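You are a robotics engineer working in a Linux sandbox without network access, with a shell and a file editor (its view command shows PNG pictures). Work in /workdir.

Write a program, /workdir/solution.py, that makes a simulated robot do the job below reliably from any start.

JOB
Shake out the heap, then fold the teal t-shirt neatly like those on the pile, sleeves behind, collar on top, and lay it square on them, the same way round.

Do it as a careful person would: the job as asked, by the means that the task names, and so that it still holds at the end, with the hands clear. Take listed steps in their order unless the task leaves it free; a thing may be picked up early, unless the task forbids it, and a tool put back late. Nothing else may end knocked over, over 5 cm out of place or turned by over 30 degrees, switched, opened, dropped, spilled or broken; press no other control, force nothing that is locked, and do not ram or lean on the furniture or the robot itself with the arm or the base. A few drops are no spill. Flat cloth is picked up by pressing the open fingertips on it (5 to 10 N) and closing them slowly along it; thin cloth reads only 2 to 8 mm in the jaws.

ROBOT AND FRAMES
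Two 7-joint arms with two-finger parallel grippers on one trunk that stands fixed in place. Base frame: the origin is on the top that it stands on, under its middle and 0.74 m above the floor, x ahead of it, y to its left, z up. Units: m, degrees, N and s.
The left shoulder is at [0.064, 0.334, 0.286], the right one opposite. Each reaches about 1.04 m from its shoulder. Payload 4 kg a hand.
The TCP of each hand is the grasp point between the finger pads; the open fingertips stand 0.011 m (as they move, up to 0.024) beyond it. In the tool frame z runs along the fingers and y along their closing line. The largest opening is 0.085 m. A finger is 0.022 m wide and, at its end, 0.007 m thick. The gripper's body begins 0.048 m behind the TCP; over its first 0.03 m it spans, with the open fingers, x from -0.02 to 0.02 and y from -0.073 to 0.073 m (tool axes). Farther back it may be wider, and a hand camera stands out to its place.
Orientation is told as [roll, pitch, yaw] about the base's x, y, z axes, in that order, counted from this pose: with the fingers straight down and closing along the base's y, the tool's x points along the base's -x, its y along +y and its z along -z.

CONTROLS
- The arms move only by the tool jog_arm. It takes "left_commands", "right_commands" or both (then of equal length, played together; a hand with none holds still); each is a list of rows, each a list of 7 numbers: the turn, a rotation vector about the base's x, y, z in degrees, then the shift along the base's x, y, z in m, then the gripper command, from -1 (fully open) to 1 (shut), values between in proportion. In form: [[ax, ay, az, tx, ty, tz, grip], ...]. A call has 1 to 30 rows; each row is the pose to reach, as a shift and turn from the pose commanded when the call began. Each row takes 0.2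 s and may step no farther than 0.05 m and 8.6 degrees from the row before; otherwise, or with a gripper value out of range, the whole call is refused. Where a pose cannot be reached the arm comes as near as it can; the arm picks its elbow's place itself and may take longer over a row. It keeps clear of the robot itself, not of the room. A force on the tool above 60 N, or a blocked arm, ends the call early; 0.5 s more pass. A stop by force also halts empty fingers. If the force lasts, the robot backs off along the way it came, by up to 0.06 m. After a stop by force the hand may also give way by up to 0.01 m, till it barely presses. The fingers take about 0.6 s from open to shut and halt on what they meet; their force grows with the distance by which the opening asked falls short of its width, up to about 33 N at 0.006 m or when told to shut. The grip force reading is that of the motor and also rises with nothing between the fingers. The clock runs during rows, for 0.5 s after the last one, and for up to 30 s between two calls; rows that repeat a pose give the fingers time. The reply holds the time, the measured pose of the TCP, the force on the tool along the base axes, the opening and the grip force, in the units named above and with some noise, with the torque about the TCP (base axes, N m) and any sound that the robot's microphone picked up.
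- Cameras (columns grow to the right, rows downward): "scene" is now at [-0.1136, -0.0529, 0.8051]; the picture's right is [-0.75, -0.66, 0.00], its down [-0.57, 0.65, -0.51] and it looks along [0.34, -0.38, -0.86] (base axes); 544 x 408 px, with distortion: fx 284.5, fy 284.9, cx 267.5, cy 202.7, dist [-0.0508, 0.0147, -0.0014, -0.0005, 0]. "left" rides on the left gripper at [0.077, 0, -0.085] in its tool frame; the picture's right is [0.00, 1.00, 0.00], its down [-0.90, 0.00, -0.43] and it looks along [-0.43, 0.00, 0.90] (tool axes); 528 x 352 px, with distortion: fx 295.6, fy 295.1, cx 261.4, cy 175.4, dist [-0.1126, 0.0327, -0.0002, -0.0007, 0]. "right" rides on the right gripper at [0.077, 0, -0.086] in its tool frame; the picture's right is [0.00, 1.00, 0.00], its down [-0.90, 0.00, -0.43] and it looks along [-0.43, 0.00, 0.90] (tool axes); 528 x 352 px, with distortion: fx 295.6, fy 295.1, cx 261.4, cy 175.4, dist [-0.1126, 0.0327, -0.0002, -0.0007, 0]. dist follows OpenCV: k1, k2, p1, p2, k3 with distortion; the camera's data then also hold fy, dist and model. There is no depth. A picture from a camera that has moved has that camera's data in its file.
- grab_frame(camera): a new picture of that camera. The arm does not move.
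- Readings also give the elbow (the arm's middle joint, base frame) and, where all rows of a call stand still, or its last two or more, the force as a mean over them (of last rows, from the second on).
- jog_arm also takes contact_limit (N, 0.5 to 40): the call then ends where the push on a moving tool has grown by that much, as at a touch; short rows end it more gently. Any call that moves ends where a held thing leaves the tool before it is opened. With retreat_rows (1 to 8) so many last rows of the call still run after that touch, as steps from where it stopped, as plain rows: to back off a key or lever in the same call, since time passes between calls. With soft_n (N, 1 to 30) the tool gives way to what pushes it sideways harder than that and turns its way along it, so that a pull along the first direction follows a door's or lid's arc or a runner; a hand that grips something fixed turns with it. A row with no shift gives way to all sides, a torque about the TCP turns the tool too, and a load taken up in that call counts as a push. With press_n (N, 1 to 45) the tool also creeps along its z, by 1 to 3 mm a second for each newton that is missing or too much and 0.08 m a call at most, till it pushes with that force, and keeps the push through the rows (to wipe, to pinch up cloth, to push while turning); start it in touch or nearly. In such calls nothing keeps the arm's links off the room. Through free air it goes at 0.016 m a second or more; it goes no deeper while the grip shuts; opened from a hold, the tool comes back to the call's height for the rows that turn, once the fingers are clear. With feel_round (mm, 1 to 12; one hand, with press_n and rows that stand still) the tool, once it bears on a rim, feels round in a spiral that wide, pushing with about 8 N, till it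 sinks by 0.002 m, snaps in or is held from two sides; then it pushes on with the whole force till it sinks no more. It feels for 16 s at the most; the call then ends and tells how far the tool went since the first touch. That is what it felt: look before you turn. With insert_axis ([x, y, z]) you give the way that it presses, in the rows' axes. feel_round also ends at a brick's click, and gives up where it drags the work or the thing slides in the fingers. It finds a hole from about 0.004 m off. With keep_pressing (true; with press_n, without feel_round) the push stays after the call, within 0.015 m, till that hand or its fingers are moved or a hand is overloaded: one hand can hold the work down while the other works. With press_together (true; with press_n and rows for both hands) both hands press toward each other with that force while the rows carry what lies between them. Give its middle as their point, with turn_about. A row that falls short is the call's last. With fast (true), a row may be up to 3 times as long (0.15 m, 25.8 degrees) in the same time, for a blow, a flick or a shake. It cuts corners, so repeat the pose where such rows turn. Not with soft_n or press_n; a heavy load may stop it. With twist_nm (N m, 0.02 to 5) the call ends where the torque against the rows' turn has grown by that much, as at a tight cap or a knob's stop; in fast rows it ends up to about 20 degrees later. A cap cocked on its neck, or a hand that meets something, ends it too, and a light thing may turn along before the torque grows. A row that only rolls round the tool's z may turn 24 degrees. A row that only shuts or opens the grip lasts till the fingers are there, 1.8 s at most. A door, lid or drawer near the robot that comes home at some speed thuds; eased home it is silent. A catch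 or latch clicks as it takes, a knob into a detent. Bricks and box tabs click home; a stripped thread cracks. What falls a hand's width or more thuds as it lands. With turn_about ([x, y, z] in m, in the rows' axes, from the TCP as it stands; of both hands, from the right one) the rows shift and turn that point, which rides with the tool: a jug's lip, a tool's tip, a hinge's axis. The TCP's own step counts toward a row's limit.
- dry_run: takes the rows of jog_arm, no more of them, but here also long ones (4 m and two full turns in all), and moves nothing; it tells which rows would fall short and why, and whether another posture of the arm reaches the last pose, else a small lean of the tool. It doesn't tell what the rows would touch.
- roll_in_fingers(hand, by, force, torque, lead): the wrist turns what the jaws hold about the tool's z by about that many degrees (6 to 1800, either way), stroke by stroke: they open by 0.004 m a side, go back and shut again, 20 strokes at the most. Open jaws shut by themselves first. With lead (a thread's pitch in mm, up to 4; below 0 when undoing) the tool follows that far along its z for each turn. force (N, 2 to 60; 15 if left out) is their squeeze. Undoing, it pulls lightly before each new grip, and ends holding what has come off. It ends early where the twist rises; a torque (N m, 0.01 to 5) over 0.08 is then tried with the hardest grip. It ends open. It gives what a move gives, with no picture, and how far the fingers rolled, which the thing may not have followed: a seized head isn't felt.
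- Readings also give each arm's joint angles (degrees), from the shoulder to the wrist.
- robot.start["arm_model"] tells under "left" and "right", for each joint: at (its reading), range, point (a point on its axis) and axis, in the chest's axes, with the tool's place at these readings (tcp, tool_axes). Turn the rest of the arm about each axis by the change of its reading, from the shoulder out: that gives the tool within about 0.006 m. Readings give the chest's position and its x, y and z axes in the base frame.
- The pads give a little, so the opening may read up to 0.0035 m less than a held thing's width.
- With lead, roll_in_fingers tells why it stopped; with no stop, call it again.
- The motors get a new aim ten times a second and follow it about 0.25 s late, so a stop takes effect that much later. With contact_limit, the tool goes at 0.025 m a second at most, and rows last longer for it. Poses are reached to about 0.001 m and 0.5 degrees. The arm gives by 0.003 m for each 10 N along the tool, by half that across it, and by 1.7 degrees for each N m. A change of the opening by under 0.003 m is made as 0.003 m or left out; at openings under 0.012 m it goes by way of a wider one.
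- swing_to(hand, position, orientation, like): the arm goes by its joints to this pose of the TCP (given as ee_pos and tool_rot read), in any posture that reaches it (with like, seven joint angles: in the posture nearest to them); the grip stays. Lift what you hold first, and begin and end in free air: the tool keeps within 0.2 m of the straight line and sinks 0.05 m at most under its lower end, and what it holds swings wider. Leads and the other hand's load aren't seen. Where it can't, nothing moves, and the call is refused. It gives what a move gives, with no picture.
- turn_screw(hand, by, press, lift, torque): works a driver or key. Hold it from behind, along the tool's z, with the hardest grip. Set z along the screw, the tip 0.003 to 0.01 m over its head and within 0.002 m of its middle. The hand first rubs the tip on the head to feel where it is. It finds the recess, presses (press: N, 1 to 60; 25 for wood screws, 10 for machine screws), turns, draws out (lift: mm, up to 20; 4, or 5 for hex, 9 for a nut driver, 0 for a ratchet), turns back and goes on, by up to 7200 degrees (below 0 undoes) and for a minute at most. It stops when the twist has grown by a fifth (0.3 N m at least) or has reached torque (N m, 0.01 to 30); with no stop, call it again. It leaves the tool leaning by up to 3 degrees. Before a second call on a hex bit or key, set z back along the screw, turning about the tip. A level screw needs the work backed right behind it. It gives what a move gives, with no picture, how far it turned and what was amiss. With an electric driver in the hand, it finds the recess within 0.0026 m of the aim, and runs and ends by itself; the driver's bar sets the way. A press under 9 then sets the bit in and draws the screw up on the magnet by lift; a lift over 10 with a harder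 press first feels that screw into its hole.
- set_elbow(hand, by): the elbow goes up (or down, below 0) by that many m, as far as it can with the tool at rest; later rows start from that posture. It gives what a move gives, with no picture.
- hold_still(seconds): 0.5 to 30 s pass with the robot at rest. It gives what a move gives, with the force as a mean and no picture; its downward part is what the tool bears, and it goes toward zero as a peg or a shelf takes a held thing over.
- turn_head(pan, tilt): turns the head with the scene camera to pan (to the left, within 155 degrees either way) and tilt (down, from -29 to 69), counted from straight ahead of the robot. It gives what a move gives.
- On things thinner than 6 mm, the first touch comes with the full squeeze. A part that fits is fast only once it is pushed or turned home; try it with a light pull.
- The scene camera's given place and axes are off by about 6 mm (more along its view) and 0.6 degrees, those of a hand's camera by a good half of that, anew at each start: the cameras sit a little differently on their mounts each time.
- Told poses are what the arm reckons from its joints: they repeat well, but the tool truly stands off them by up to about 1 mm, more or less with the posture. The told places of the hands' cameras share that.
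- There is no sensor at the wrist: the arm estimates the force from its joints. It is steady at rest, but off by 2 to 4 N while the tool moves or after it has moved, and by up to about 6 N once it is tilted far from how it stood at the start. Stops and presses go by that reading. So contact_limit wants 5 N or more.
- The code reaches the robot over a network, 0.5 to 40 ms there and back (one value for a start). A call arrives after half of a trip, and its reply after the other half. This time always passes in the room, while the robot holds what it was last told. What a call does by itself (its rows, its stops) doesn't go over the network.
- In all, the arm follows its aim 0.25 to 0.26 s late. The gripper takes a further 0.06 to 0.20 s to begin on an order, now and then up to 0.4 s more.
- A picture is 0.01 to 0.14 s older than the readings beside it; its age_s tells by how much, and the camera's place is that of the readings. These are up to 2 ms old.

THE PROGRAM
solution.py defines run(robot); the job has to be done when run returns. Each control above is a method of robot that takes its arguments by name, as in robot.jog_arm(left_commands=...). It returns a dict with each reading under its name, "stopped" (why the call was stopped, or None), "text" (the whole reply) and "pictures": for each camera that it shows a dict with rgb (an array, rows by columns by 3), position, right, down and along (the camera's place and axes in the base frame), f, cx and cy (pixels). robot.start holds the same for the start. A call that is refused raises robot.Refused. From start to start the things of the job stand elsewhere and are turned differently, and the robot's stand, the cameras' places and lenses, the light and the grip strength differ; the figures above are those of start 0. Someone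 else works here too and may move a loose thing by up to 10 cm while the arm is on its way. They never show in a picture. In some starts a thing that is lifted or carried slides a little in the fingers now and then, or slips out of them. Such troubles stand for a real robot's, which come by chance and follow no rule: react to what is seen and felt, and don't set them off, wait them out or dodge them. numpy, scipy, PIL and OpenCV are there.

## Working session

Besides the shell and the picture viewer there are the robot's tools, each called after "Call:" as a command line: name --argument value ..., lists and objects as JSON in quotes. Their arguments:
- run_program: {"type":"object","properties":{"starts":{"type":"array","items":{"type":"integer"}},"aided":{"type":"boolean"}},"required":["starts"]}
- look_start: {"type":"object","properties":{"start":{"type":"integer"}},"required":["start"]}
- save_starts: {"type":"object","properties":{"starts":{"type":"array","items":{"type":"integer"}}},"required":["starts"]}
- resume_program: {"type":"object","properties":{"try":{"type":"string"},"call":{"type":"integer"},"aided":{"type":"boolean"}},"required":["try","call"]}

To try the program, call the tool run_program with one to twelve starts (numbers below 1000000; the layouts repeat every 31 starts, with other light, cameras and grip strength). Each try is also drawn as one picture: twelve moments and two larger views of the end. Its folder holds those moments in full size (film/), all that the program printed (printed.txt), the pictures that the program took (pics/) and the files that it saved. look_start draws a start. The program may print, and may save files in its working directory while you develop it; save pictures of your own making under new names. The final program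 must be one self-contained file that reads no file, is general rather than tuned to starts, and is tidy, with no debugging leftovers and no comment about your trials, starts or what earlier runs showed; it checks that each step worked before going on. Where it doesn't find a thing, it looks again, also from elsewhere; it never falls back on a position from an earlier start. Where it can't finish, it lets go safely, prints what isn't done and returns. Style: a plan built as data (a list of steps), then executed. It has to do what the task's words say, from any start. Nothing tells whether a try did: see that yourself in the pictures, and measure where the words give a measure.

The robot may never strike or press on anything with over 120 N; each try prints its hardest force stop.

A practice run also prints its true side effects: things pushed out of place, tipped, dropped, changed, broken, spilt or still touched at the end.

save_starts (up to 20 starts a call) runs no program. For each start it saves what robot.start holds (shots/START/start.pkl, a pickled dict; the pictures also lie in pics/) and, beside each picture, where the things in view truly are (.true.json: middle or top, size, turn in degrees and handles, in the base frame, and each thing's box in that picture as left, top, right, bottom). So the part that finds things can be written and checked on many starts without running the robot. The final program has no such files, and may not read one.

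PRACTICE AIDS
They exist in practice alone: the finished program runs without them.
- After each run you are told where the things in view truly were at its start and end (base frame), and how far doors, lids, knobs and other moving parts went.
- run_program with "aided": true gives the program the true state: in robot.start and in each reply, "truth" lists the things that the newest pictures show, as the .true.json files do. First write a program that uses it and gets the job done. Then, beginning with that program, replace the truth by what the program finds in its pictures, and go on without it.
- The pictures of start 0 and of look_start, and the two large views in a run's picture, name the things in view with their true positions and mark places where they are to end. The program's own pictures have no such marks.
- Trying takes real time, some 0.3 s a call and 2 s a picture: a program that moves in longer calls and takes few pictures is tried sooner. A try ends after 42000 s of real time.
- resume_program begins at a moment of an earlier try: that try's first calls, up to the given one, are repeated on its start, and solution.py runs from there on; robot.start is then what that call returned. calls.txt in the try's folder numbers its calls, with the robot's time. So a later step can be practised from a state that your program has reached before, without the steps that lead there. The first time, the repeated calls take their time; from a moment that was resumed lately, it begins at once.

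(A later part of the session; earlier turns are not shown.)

View /workdir/pics/v.png

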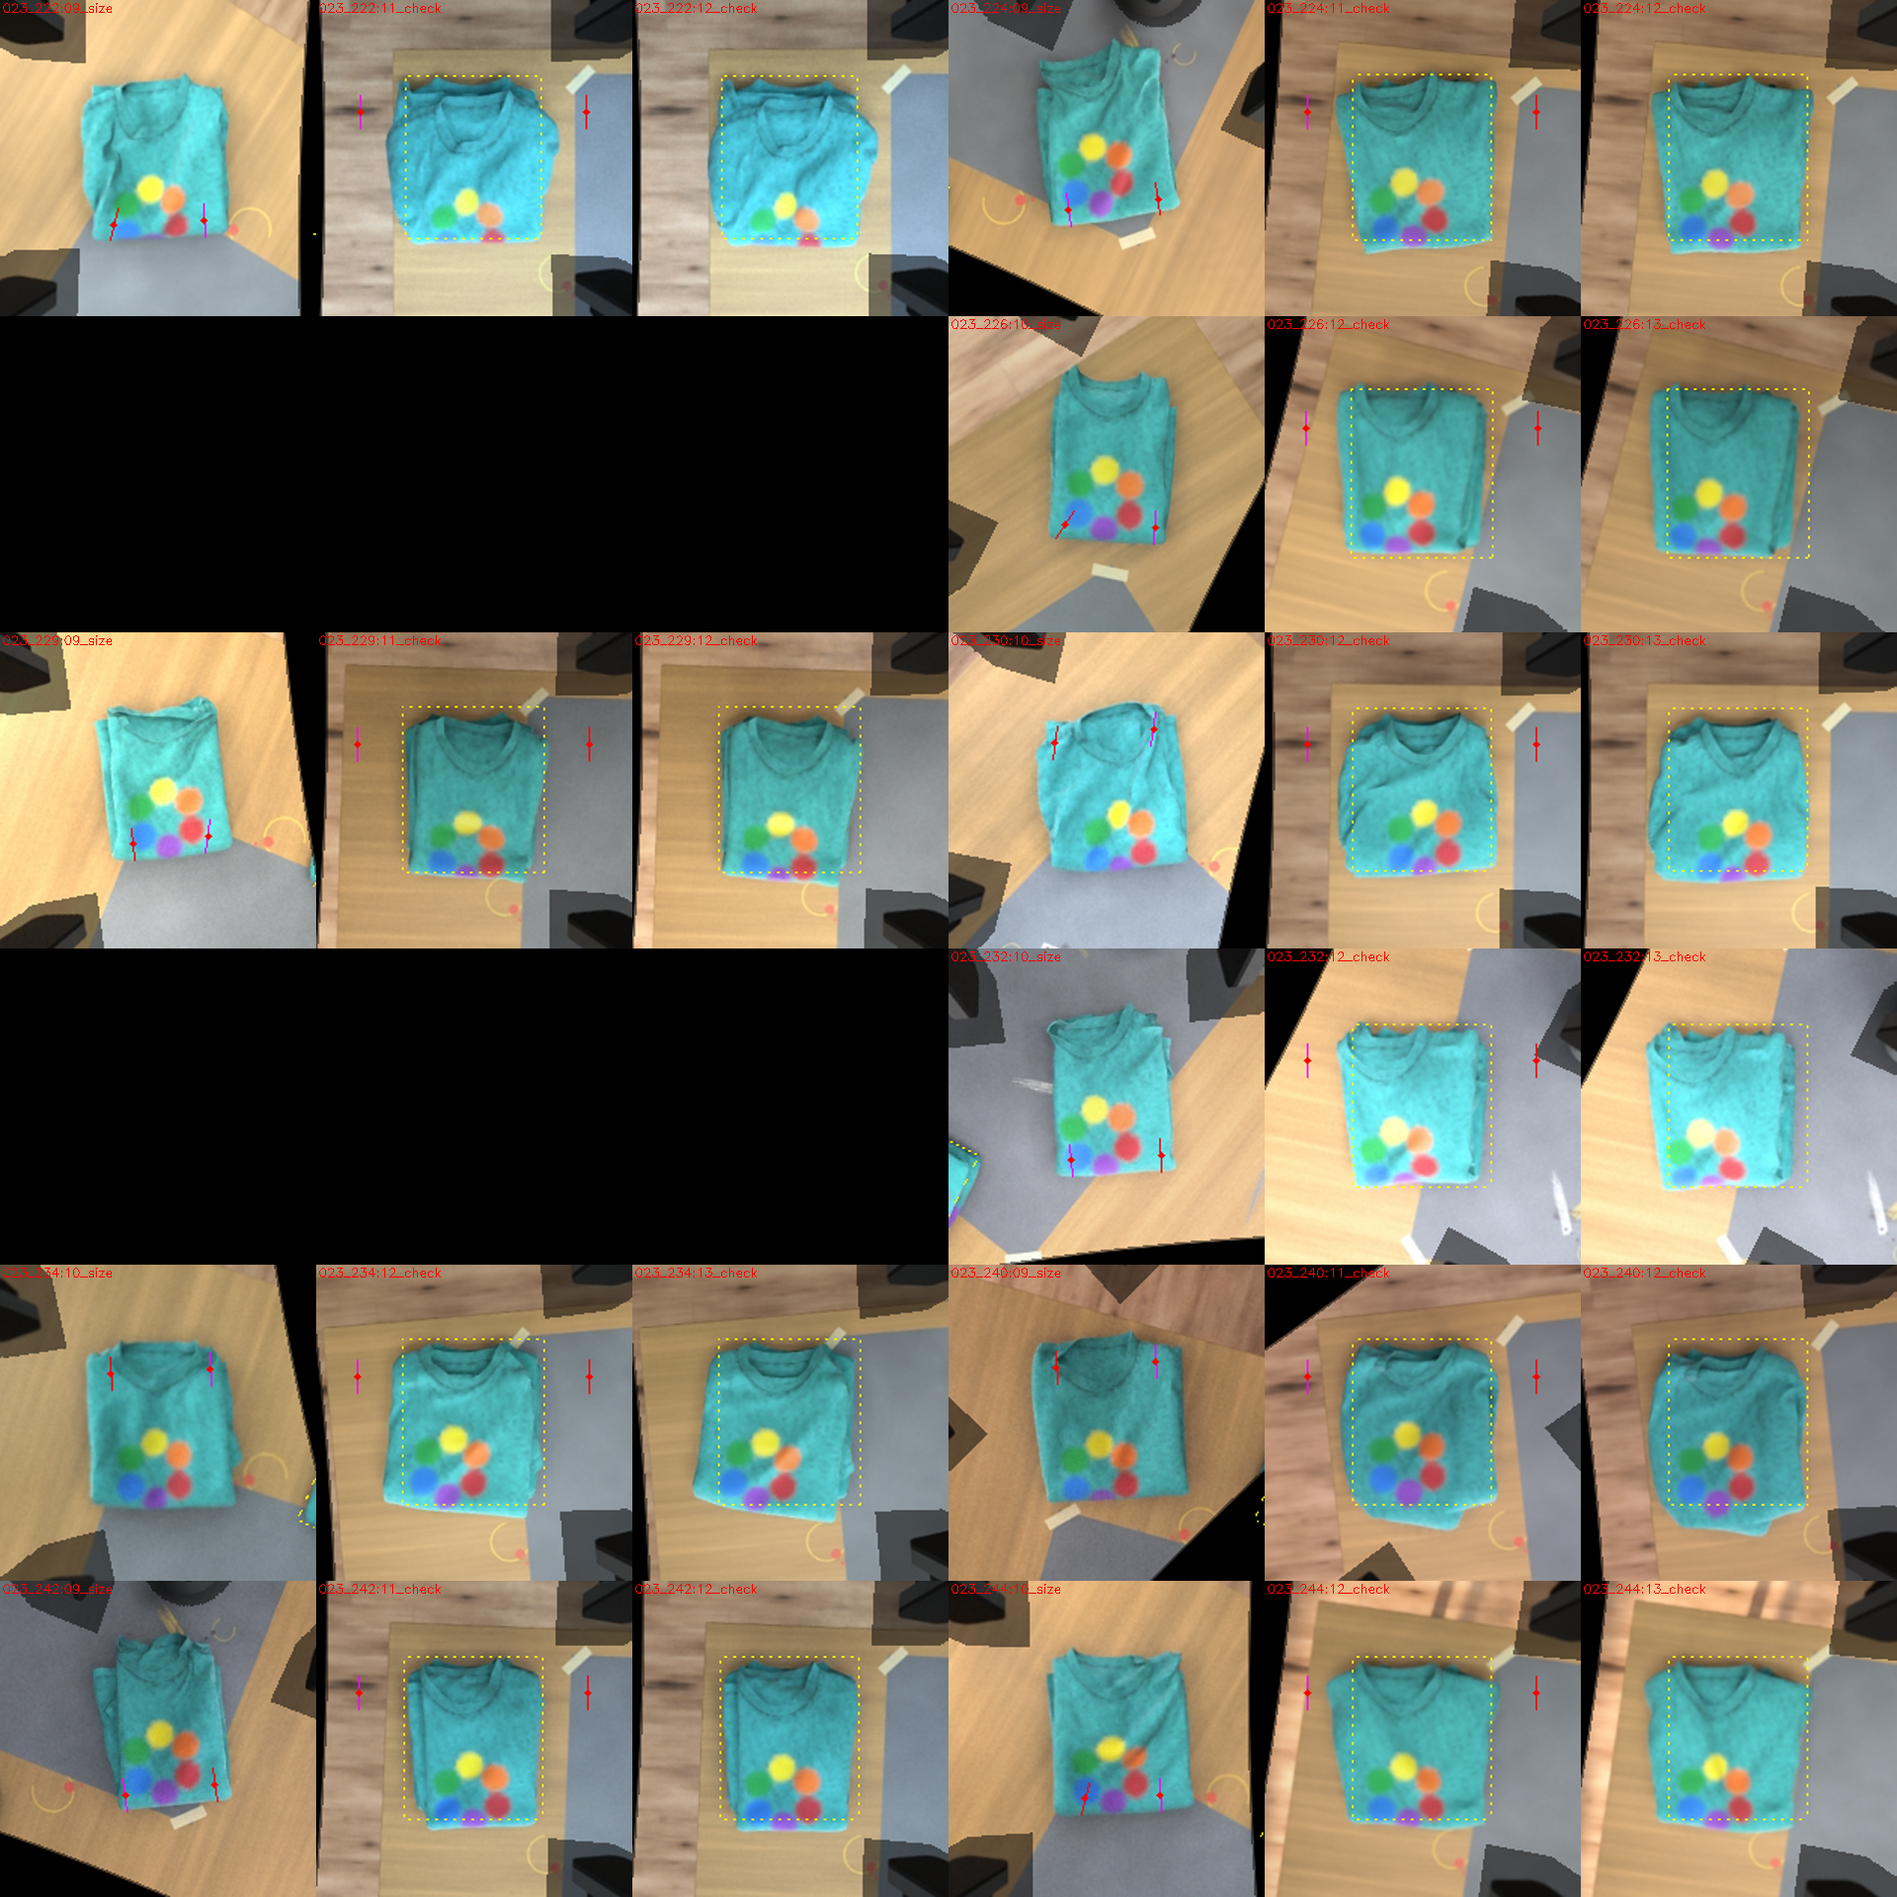

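```bash
cd /workdir/src; cat a_head.py b_arm.py c_robot.py
```

```text
"""Shake out a t-shirt, fold it like those on the pile and lay it on them.

Lengths are in metres and angles in degrees, in the robot's base frame.
"""
import itertools
from contextlib import suppress
from dataclasses import dataclass, field, replace
from functools import cached_property

import cv2
import numpy as np
from scipy import ndimage
from scipy.spatial.transform import Rotation

HANDS = ('left', 'right')
UP = np.array([0.0, 0.0, 1.0])


class Trouble(Exception):
    """A step didn't work; `then` names the step to go on with."""

    def __init__(self, why, then=None):
        super().__init__(why)
        self.then = then


class Missed(Trouble):
    """A pinch caught nothing; the cloth still lies much as it did."""


# ---------------------------------------------------------------- geometry

def norm(v):
    return np.linalg.norm(v, axis=-1)


def unit(v):
    return v / np.maximum(norm(v), 1e-9)[..., None]


def heading(angle):
    return np.stack([np.cos(np.radians(angle)), np.sin(np.radians(angle))], -1)


def bearing(v):
    return np.degrees(np.arctan2(v[..., 1], v[..., 0]))


def wrap(angle):
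    return (angle + 180) % 360 - 180


def lifted(xy, z):
    """Points of the table plane, given a height."""
    xy = np.asarray(xy, float)
    return np.concatenate([xy, np.broadcast_to(z, xy.shape[:-1])[..., None]], -1)


@dataclass
class Frame:
    """Axes on the table: s runs along the angle, t to the left of it."""
    origin: np.ndarray
    angle: float

    def at(self, s, t=0.0):
        s, t = np.asarray(s)[..., None], np.asarray(t)[..., None]
        return self.origin + s * heading(self.angle) + t * heading(self.angle + 90)

    def of(self, xy):
        d = xy - self.origin
        return (d * heading(self.angle)).sum(-1), (d * heading(self.angle + 90)).sum(-1)


@dataclass
class Box(Frame):
    """A rectangle about its origin, with the height of its top."""
    length: float
    width: float
    top: float = 0.0

    def outside(self, xy):
        """How far points lie outside the edges; below 0 inside."""
        s, t = self.of(xy)
        return np.maximum(np.abs(s) - self.length / 2, np.abs(t) - self.width / 2)


# ---------------------------------------------------------------- arm model
# A pose is [x, y, z, yaw, lean x, lean y]: the TCP of the upright hand, the side that its
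# camera is on (the fingers close across it) and the angle by which it leans on its fingertips.

SHOULDER = {'left': np.array([0.06, 0.33, 0.286]), 'right': np.array([0.06, -0.33, 0.286])}
UPPER_ARM, FOREARM, HAND_LENGTH = 0.421, 0.314, 0.3095
FINGERTIPS = 0.018                          # where they hold cloth, beyond the TCP
HAND_CAMERA = np.array([0.077, 0.0, -0.085])
HAND_CAMERA_AXES = np.array([[0, 1, 0], [-0.9, 0, -0.43], [-0.43, 0, 0.9]]).T
HAND_BALLS = np.array([                     # x, y, z in the tool frame, and radius
    [0, 0.018, 0, 0.014], [0, -0.018, 0, 0.014], [0, 0.036, -0.058, 0.026],
    [0, -0.036, -0.058, 0.026], [0.083, 0, -0.097, 0.032], [0, 0, -0.11, 0.045],
    [0, 0, -0.175, 0.047], [0, 0, -0.24, 0.047], [0, 0, -0.31, 0.052]])
ALONG_FOREARM, ALONG_UPPER_ARM = np.arange(1, 5)[:, None] / 4, np.arange(1, 6)[:, None] / 5
ARM_RADII = np.r_[HAND_BALLS[:, 3], np.full(9, 0.053)]
WARY_RADII = np.r_[HAND_BALLS[:, 3], np.full(9, 0.068)]     # the elbows may drift
POSTS = np.array([[0, 0, 0.057], [0.06, 0.33, 0.048], [0.06, -0.33, 0.048]])    # x, y, radius
BODY_BALLS = np.array(
    [[0, 0, z, 0.058] for z in (0.02, 0.07, 0.12)]
    + [[-0.27 * (z - 0.14), 0, z, 0.04] for z in np.arange(0.19, 0.85, 0.08)]
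    + [[x, y, z, r] for x, y, r in POSTS[1:] for z in (0.03, 0.09, 0.15, 0.21)])

LEANS = {
    'fixed': np.zeros((1, 2)),
    'pinch': np.arange(-30, 31, 6)[:, None] * np.array([1.0, 0.0]),     # both tips stay level
    'free': np.vstack([np.zeros((1, 2))] + [
        size * heading(np.arange(count) * 360 / count)
        for size, count in ((11, 8), (22, 8), (35, 12), (50, 12))])}
TOO_HARD = 20.0


@dataclass
class Key:
    """A waypoint of one hand; `freedom` and `slack` tell how its lean and yaw may vary."""
    point: np.ndarray
    yaw: float
    gap: float = 0.0
    lean: np.ndarray = field(default_factory=lambda: np.zeros(2))
    freedom: str = 'free'
    slack: float = 0.0
    step: float = 0.045
    slide: np.ndarray = field(default_factory=lambda: np.zeros(2))     # while the fingers shut
    stiff: float = 0.0      # how far beyond the fingertips the held cloth follows their lean


def tool_axes(pose):
    """The tool's axes, as the columns of a matrix."""
    c, s = np.moveaxis(heading(pose[..., 3]), -1, 0)
    o = np.zeros_like(c)
    upright = np.stack([c, s, o, s, -c, o, o, o, o - 1], -1).reshape(c.shape + (3, 3))
    tilt = np.radians(np.stack([-pose[..., 5], pose[..., 4], o], -1)).reshape(-1, 3)
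    return Rotation.from_rotvec(tilt).as_matrix().reshape(upright.shape) @ upright


def tcp_shift(axes):
    """How far the TCP moves as the hand leans over."""
    return -FINGERTIPS * (axes[..., 2] + UP)


def tcp_of(pose):
    return pose[..., :3] + tcp_shift(tool_axes(pose))


def ramp(value, easy, limit):
    """A cost that starts at `easy`, is 1 at `limit` and rises steeply beyond it."""
    v = np.maximum((value - easy) / (limit - easy), 0)
    return np.minimum(v, 1) ** 2 + 3 * TOO_HARD * np.maximum(v - 1, 0)


def gap_between(balls, radii, others, other_radii):
    """The least distance between two sets of balls."""
    square = ((balls ** 2).sum(-1)[..., None] + (others ** 2).sum(-1)[..., None, :]
              - 2 * balls @ np.swapaxes(others, -1, -2))
    return (np.sqrt(np.maximum(square, 0)) - radii[:, None] - other_radii).min((-1, -2))


class Arm:
    """One arm, elbow up, at an array of poses."""

    def __init__(self, hand, pose):
        axes, shoulder = tool_axes(pose), SHOULDER[hand]
        tcp = pose[..., :3] + tcp_shift(axes)
        wrist = tcp - HAND_LENGTH * axes[..., 2]
        self.span = norm(wrist - shoulder)
        self.radius = norm((wrist - shoulder)[..., :2])
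        out = unit(wrist - shoulder)
        d = np.clip(self.span, 0.12, UPPER_ARM + FOREARM - 1e-3)[..., None]
        foot = (UPPER_ARM ** 2 - FOREARM ** 2 + d * d) / (2 * d)
        rise = np.sqrt(np.maximum(UPPER_ARM ** 2 - foot ** 2, 0))
        self.elbow = shoulder + foot * out + rise * unit(UP - out * out[..., 2:])
        along = (unit(wrist - self.elbow) * axes[..., 2]).sum(-1)
        self.bend = np.degrees(np.arccos(np.clip(along, -1, 1)))
        side = np.cross(UP, out)
        self.twist = np.degrees(np.arctan2((side * axes[..., 0]).sum(-1),
                                           -(side * axes[..., 1]).sum(-1)))
        self.shoulder, self.wrist, self.fingers = shoulder, wrist, axes[..., 2]
        wrist, elbow = wrist[..., None, :], self.elbow[..., None, :]
        self.balls = np.concatenate([
            tcp[..., None, :] + HAND_BALLS[:, :3] @ np.swapaxes(axes, -1, -2),
            wrist + ALONG_FOREARM * (elbow - wrist),
            elbow + ALONG_UPPER_ARM * (shoulder - elbow)], -2)

    def joints(self):
        """The joint angles, from the shoulder to the wrist, but for a lean to the side."""
        mirror, way = np.sign(self.shoulder[1]), bearing(self.wrist - self.shoulder)
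        links = np.array([self.elbow - self.shoulder, self.wrist - self.elbow, self.fingers])
        tilts = np.degrees(np.arctan2(links[:, :2] @ heading(way), links[:, 2]))
        shoulder, elbow, wrist = wrap(np.diff(tilts, prepend=0))
        return [-mirror * way, shoulder, 0, elbow, 0, wrist, -mirror * self.twist]

    def strain(self, pile=None):
        """The cost of nearing a joint's end, the robot's body, the table or the pile."""
        body = gap_between(self.balls[..., :-1, :], ARM_RADII[:-1],
                           BODY_BALLS[:, :3], BODY_BALLS[:, 3])
        own = norm(self.balls[..., :7, :] - self.shoulder) - ARM_RADII[:7] - 0.07
        low, radii = self.balls[..., 2:6, :], ARM_RADII[2:6]
        ground = low[..., 2] - radii
        if pile is not None:
            ground = np.minimum(ground, np.maximum(ground - pile.top,
                                                   pile.outside(low[..., :2]) - radii))
        return (ramp(self.span, 0.30, 0.262) + ramp(self.span, 0.66, 0.715)
                + ramp(self.bend, 100, 113)
                + ramp(np.abs(self.twist), 115, 152) + ramp(self.radius, 0.25, 0.15)
                + ramp(body, 0.04, 0.012) + ramp(own.min(-1), 0.08, 0.03)
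                + ramp(ground.min(-1), 0.025, 0.006))

    def crowding(self, balls):
        """The cost of nearing the other arm."""
        return ramp(gap_between(self.balls, WARY_RADII, balls, WARY_RADII), 0.055, 0.018)


class Choices:
    """The poses that one hand may take at each of its keys."""

    def __init__(self, hand, keys, turn, skew, pile):
        count = len(LEANS['free'])
        self.poses = np.zeros((len(keys), count, 6))
        extras = np.zeros((len(keys), count))
        for poses, extra, key in zip(self.poses, extras, keys):
            leans = np.resize(LEANS[key.freedom], (count, 2))
            yaw = key.yaw + skew * key.slack
            poses[:, :4] = *key.point, yaw + turn
            poses[:, 4:] = Frame(key.lean, yaw).at(*leans.T)
            poses[:, :2] += key.stiff * np.sin(np.radians(poses[:, 4:] - key.lean))
            extra[:] = ((norm(leans) / (20 if key.freedom == 'pinch' else 50)) ** 2
                        + (skew * key.slack / 50) ** 2)
        self.arm = Arm(hand, self.poses)
        self.cost = self.arm.strain(pile) + extras + ramp(norm(self.poses[..., 4:]), 55, 72)
        before, after = self.poses[:-1, :, None], self.poses[1:, None, :]
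        room = 15 + 170 * norm(after[..., :3] - before[..., :3])
        wanted = np.diff([key.lean for key in keys], axis=0)[:, None, None]
        jump = np.abs(self.arm.twist[1:, None, :] - self.arm.twist[:-1, :, None]) > 110
        sway = (norm(after[..., 4:] - before[..., 4:] - wanted) / room) ** 2
        self.change = sway + sway ** 2 / 2 + 5 * TOO_HARD * jump

    def best(self, other=None):
        """The cheapest chain of poses: its cost, the poses and the arm's balls."""
        cost = self.cost if other is None else self.cost + self.arm.crowding(other[:, None])
        total, back = cost[0], []
        for change, here in zip(self.change, cost[1:]):
            back.append((total[:, None] + change).argmin(0))
            total = (total[:, None] + change).min(0) + here
        chain = [total.argmin()]
        for step in reversed(back):
            chain.insert(0, step[chain[0]])
        index = np.arange(len(chain)), chain
        return total.min(), self.poses[index], self.arm.balls[index]


@dataclass
class Route:
    """Keys of one or both hands, played together, and the poses chosen for them."""
    keys: dict
    poses: dict
    cost: float


def solve(keys, pile=None, turns=(0, 180)):
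    """Choose each hand's camera side and leans so that the arms stay at ease and apart."""
    options = []
    for hand in keys:
        skews = (-1, -0.5, 0, 0.5, 1) if any(key.slack for key in keys[hand]) else (0,)
        choices = [Choices(hand, keys[hand], turn, skew, pile) for turn in turns for skew in skews]
        options.append([(choice, choice.best()) for choice in choices])
    best = Route(keys, {}, np.inf)
    for pick in sorted(itertools.product(*options), key=lambda p: sum(a[0] for _, a in p))[:16]:
        choices, alone = zip(*pick)
        least = sum(chain[0] for chain in alone)
        for first in range(len(pick)):      # the hand that gives way first
            if least + 3 * first >= best.cost:
                break
            chains = list(alone)
            if len(pick) == 2:
                for i in (first, 1 - first, first, 1 - first):
                    chains[i] = choices[i].best(chains[1 - i][2])
            cost = sum(chain[0] for chain in chains)
            if cost < best.cost:
                best = Route(keys, {hand: chain[1] for hand, chain in zip(keys, chains)}, cost)
    return best


def solve_either(tracks, pile=None):
    """Solve one or two tracks of keys, giving each to the hand that suits it best."""
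    route = min((solve(dict(zip(hands, tracks)), pile)
                 for hands in itertools.permutations(HANDS, len(tracks))), key=lambda r: r.cost)
    if route.cost > 0.8 * TOO_HARD:         # then the fingers may close somewhat askew
        route = solve({hand: [replace(key, slack=30) for key in track]
                       for hand, track in route.keys.items()}, pile)
    return route

# ---------------------------------------------------------------- moving the robot

FULL_GAP = 0.085
HOVER = 0.17                # the least height at which an arm swings
PRESS, TOUCH, FIRM_GRIP, EMPTY_GAP = 7.0, 8.0, 12.0, 0.0008
SHUT_TIPS = 0.021           # how far the shut fingers, pressed, reach beyond the TCP


def grip_command(gap):
    return float(np.clip(1 - 2 * gap / FULL_GAP, -1, 1))


def other_hand(hand):
    return HANDS[1 - HANDS.index(hand)]


def stride(a, b, step, turn):
    """How many rows it takes from one pose to the next."""
    return max(norm(b[:3] - a[:3]) / step, norm(b[3:6] - a[3:6]) / turn)


def shaded(eye, points, balls, radii):
    """Which points some balls hide from an eye."""
    rays, offsets = unit(points - eye[..., None, :]), balls - eye[..., None, :]
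    along = rays @ np.swapaxes(offsets, -1, -2)
    miss = (offsets ** 2).sum(-1)[..., None, :] - along ** 2
    return ((along > 0.15) & (miss < radii ** 2)).any(-1)


def view_poses(hand, points):
    """Poses from which a hand's camera looks down on some points, and their costs."""
    middle = (points.min(0) + points.max(0)) / 2
    home = unit(SHOULDER[hand][:2] - middle)
    yaw, height, shift = (v.ravel() for v in np.meshgrid(
        np.arange(0, 360, 20), (0.38, 0.44, 0.5, 0.56), (-0.07, 0, 0.07, 0.15, 0.25)))
    eye = lifted(middle + shift[:, None] * home, height)
    lean = np.degrees(np.arctan2(shift, height))[:, None] * home - 18 * heading(yaw)
    poses = np.c_[eye, yaw, lean]
    axes = tool_axes(poses)
    poses[:, :3] -= axes @ HAND_CAMERA + tcp_shift(axes)
    local = (lifted(points, 0.0) - eye[:, None]) @ axes @ HAND_CAMERA_AXES
    x, y = np.moveaxis(local[..., :2] / np.maximum(local[..., 2:], 1e-3), -1, 0)
    arm = Arm(hand, poses)
    hidden = ((np.abs(x) > 0.86) | (np.abs(y) > 0.56) | behind_fingers(x, y)
              | shaded(eye, lifted(points, 0.0), arm.balls, ARM_RADII))
    return poses, arm.strain() + 25 * hidden.mean(-1) + 7 * height + (shift / 0.09) ** 2


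class Rig:
    """The robot, moved by poses and routes."""

    def __init__(self, robot):
        self.robot, self.state = robot, dict(robot.start)
        self.gap = {hand: self.state[hand + '_width'] for hand in HANDS}

    def call(self, name, **arguments):
        try:
            reply = getattr(self.robot, name)(**arguments)
        except self.robot.Refused as refusal:
            raise Trouble(f'the robot refused a move ({refusal})') from refusal
        self.state.update(reply)
        return reply

    def axes(self, hand):
        turn = Rotation.from_euler('xyz', self.state[hand + '_tool_rot'], degrees=True)
        return turn.as_matrix() * [-1, 1, -1]

    def pose(self, hand):
        axes = self.axes(hand)
        lean = np.degrees(np.arccos(np.clip(-axes[2, 2], -1, 1))) * unit(-axes[:2, 2])
        pose = np.r_[self.state[hand + '_ee_pos'] - tcp_shift(axes), 0, lean]
        x, y, _ = axes[:, 0] @ tool_axes(pose)
        pose[3] = -np.degrees(np.arctan2(y, x))
        return pose

    def holds(self, hand):
        return self.gap[hand] == 0 and self.state[hand + '_width'] > EMPTY_GAP

    def play(self, rows, **options):
        """Play rows of pose and gap for one or both hands; tells why it stopped, if it did."""
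        count = len(next(iter(rows.values())))
        for part in np.array_split(np.arange(count), -(-count // 29)):
            commands = {}
            for hand, track in rows.items():
                turn = Rotation.from_matrix(tool_axes(track[part]) @ self.axes(hand).T)
                moves = np.c_[turn.as_rotvec(degrees=True), tcp_of(track[part]) - self.state[hand + '_ee_pos'],
                              [grip_command(gap) for gap in track[part, 6]]]
                halfway = np.r_[moves[0, :6] / 2, moves[0, 6]]
                commands[hand + '_commands'] = [halfway.tolist()] + moves.tolist()
                self.gap[hand] = track[part[-1], 6]
            stopped = self.call('jog_arm', **commands, **options)['stopped']
            if stopped:
                return stopped
        return None

    def arrive(self, rows, **options):
        stopped = self.play(rows, **options)
        if stopped:
            raise Trouble(f'a move was stopped ({stopped})')
        for hand, track in rows.items():
            if norm(track[-1, :3] - self.pose(hand)[:3]) > 0.02:
                raise Trouble(f'the {hand} hand fell short')

    def rows(self, route, first=0, last=None):
        """Rows from where the hands are through some keys of a route."""
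        rows = {hand: [] for hand in route.keys}
        now = {hand: self.pose(hand) for hand in route.keys}
        for hand, pose in now.items():
            yaw = route.poses[hand][first, 3]
            pose[3] = yaw + wrap(pose[3] - yaw)
        for i in range(len(next(iter(route.keys.values()))))[first:last]:
            count = 1 + int(max(stride(now[hand], route.poses[hand][i], keys[i].step,
                                       155 * keys[i].step) for hand, keys in route.keys.items()))
            for hand, keys in route.keys.items():
                way = np.linspace(now[hand], route.poses[hand][i], count + 1)[1:]
                rows[hand] += [np.r_[pose, keys[i].gap] for pose in way]
                now[hand] = way[-1]
        return {hand: np.array(track) for hand, track in rows.items()}

    def follow(self, route, first=0, last=None, **options):
        self.arrive(self.rows(route, first, last), **options)

    def rests(self, hand):
        """Poses at which an idle hand may wait, the present one first."""
        centre = SHOULDER[hand][:2]
        return np.array([self.pose(hand)] + [[*(centre + 0.38 * heading(way)), 0.27, way, 0, 0]
                                             for way in np.sign(centre[1]) * np.array([0, 30, 60, 90])])

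    def rest_beside(self, hand, balls, extra=0.0):
        """The nearest rest that keeps a hand clear of the other arm's balls, and its cost."""
        rests = self.rests(hand)
        room = gap_between(Arm(hand, rests[:, None]).balls, ARM_RADII, balls, ARM_RADII).min(-1)
        cost = ramp(room, 0.14, 0.06) + ramp(rests[:, 2], 0.12, 0.09) + extra + 0.1 * np.arange(len(rests))
        return rests[cost.argmin()], cost.min()

    def elbow_drift(self, hand):
        return norm(Arm(hand, self.pose(hand)).elbow - self.state[hand + '_elbow'])

    def raise_elbows(self):
        """Undo the sideways drift that the elbows pick up as the wrists turn."""
        for hand in HANDS:
            if self.elbow_drift(hand) > 0.14:
                self.call('set_elbow', hand=hand, by=0.2)

    def swing(self, hand, pose):
        """Take an empty hand to a pose by its joints, elbow up; tells whether the way was free."""
        if np.allclose(pose[:3], self.pose(hand)[:3], atol=0.003) and self.elbow_drift(hand) < 0.1:
            if np.allclose(tool_axes(pose), self.axes(hand), atol=0.02):
                return True
        turn = Rotation.from_matrix(tool_axes(pose) * [-1, 1, -1])
        try:
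            self.call('swing_to', hand=hand, position=tcp_of(pose).tolist(),
                      orientation=turn.as_euler('xyz', degrees=True).tolist(),
                      like=np.array(Arm(hand, pose).joints()).tolist())
        except Trouble:
            return False
        return norm(pose[:3] - self.pose(hand)[:3]) < 0.02

    def travel(self, goals):
        """Take the empty hands to their goals in turn, by way of their rests if they would meet."""
        def crowded(hand):
            idle = other_hand(hand)
            return Arm(hand, goals[hand]).crowding(Arm(idle, self.pose(idle)).balls)
        for aside in ((), HANDS[:1], HANDS[1:], HANDS):
            for hand in aside:
                self.swing(hand, self.rests(hand)[2])
            first, second = sorted(HANDS, key=crowded)
            if self.swing(first, goals[first]):
                if self.swing(second, goals[second]):
                    return True
            elif self.swing(second, goals[second]) and self.swing(first, goals[first]):
                return True
        return False

    def approach(self, route):
        """Go to a route's first keys; a hand with no part in it waits out of the way."""
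        if route.cost > 4 * TOO_HARD:
            raise Trouble('the cloth lies where the hands cannot get at it')
        goals = {hand: poses[0] for hand, poses in route.poses.items()}
        for hand in set(HANDS) - set(goals):
            busy = other_hand(hand)
            goals[hand] = self.rest_beside(hand, Arm(busy, route.poses[busy]).balls)[0]
        if not self.travel(goals):
            raise Trouble("the arms are in each other's way")

    def work_fingers(self, hands, gaps, rise=0.0, **options):
        rows = [[0, 0, 0, 0, 0, rise, grip_command(gap)] for gap in gaps]
        self.call('jog_arm', **{hand + '_commands': rows for hand in hands}, **options)
        self.gap.update({hand: gaps[-1] for hand in hands})

    def pinch(self, route, firm=True):
        """Come down from a route's first keys, press the fingertips on the cloth and close."""
        rows, commands = self.rows(route, 1, 2), {}
        for hand, track in rows.items():
            track[:, :2] -= np.linspace(0, 1, len(track) + 2)[2:, None] ** 0.5 * route.keys[hand][1].slide
        self.arrive(rows)
        for hand, keys in route.keys.items():
            shut = [[0, 0, 0, *keys[1].slide.tolist(), 0, 1]] * (2 if keys[1].slide.any() else 1)
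            commands[hand + '_commands'] = [[0] * 6 + [grip_command(keys[1].gap)]] * 3 + shut
            self.gap[hand] = 0.0
        self.call('jog_arm', **commands, press_n=PRESS)
        weak = [hand for hand in route.keys if firm and self.state[hand + '_gripper_force'] < FIRM_GRIP]
        if weak:
            self.work_fingers(weak, [0.0, 0.011, 0.0], rise=0.004)
        for hand in route.keys:
            if not self.holds(hand):
                raise Missed(f'the {hand} hand caught no cloth')

    def feel_height(self, xy):
        """The height of what lies at a place, by a light touch of the shut fingers."""
        heights = (HOVER + 0.02, HOVER - 0.04, SHUT_TIPS + 0.005, HOVER + 0.02)
        route = min((solve_either([[Key(lifted(xy, z), yaw, freedom='pinch') for z in heights]])
                     for yaw in (0, 45, 90, 135)), key=lambda option: option.cost)
        hand, = route.keys
        self.approach(route)
        self.work_fingers([hand], [0.0])
        self.follow(route, 1, 2)
        height = np.inf
        for _ in range(4):              # a stop counts once it comes twice at the same height
            before, touched = height, self.play(self.rows(route, 2, 3), contact_limit=TOUCH)
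            height = self.pose(hand)[2] - SHUT_TIPS
            if not touched or before - height < 0.006:
                break
        self.follow(route, 3)
        return min(before, height + 0.002) if touched else 0.0

    def picture(self, camera):
        """A picture at rest; a hand's fingers are first opened to its sides."""
        if camera in HANDS:
            self.work_fingers([camera], [FULL_GAP])
        data = self.call('grab_frame', camera=camera)['pictures'][camera]
        balls = np.vstack([Arm(hand, self.pose(hand)).balls for hand in HANDS] + [BODY_BALLS[:, :3]])
        return Picture(data, balls, np.r_[ARM_RADII, ARM_RADII, BODY_BALLS[:, 3]], camera in HANDS)

    def stand_over(self, points, shun=None):
        """Bring the hand camera with the best view of some points above them; tells whose."""
        options = []
        for hand in HANDS:
            poses, cost = view_poses(hand, points)
            now = self.pose(hand)
            cost = cost + norm(poses[:, :3] - now[:3]) + 6 * (hand == shun)
            cost += np.abs(Arm(hand, poses).twist - Arm(hand, now).twist) / 300
            idle, unlike = other_hand(hand), np.abs(wrap(poses[:, 3] - poses[cost.argmin(), 3])) > 50
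            for i in (cost.argmin(), np.where(unlike, cost, np.inf).argmin()):
                eye = tcp_of(poses[i]) + tool_axes(poses[i]) @ HAND_CAMERA
                hidden = shaded(eye, lifted(points, 0.0), Arm(idle, self.rests(idle)).balls, ARM_RADII + 0.03)
                rest, more = self.rest_beside(idle, Arm(hand, poses[i, None]).balls, 30 * hidden.mean(-1))
                options.append((cost[i] + more, hand, {hand: poses[i], idle: rest}))
        for _, hand, goals in sorted(options, key=lambda option: option[0]):
            if self.travel(goals):
                return hand
        raise Trouble("neither hand gets over the cloth to look at it")
```

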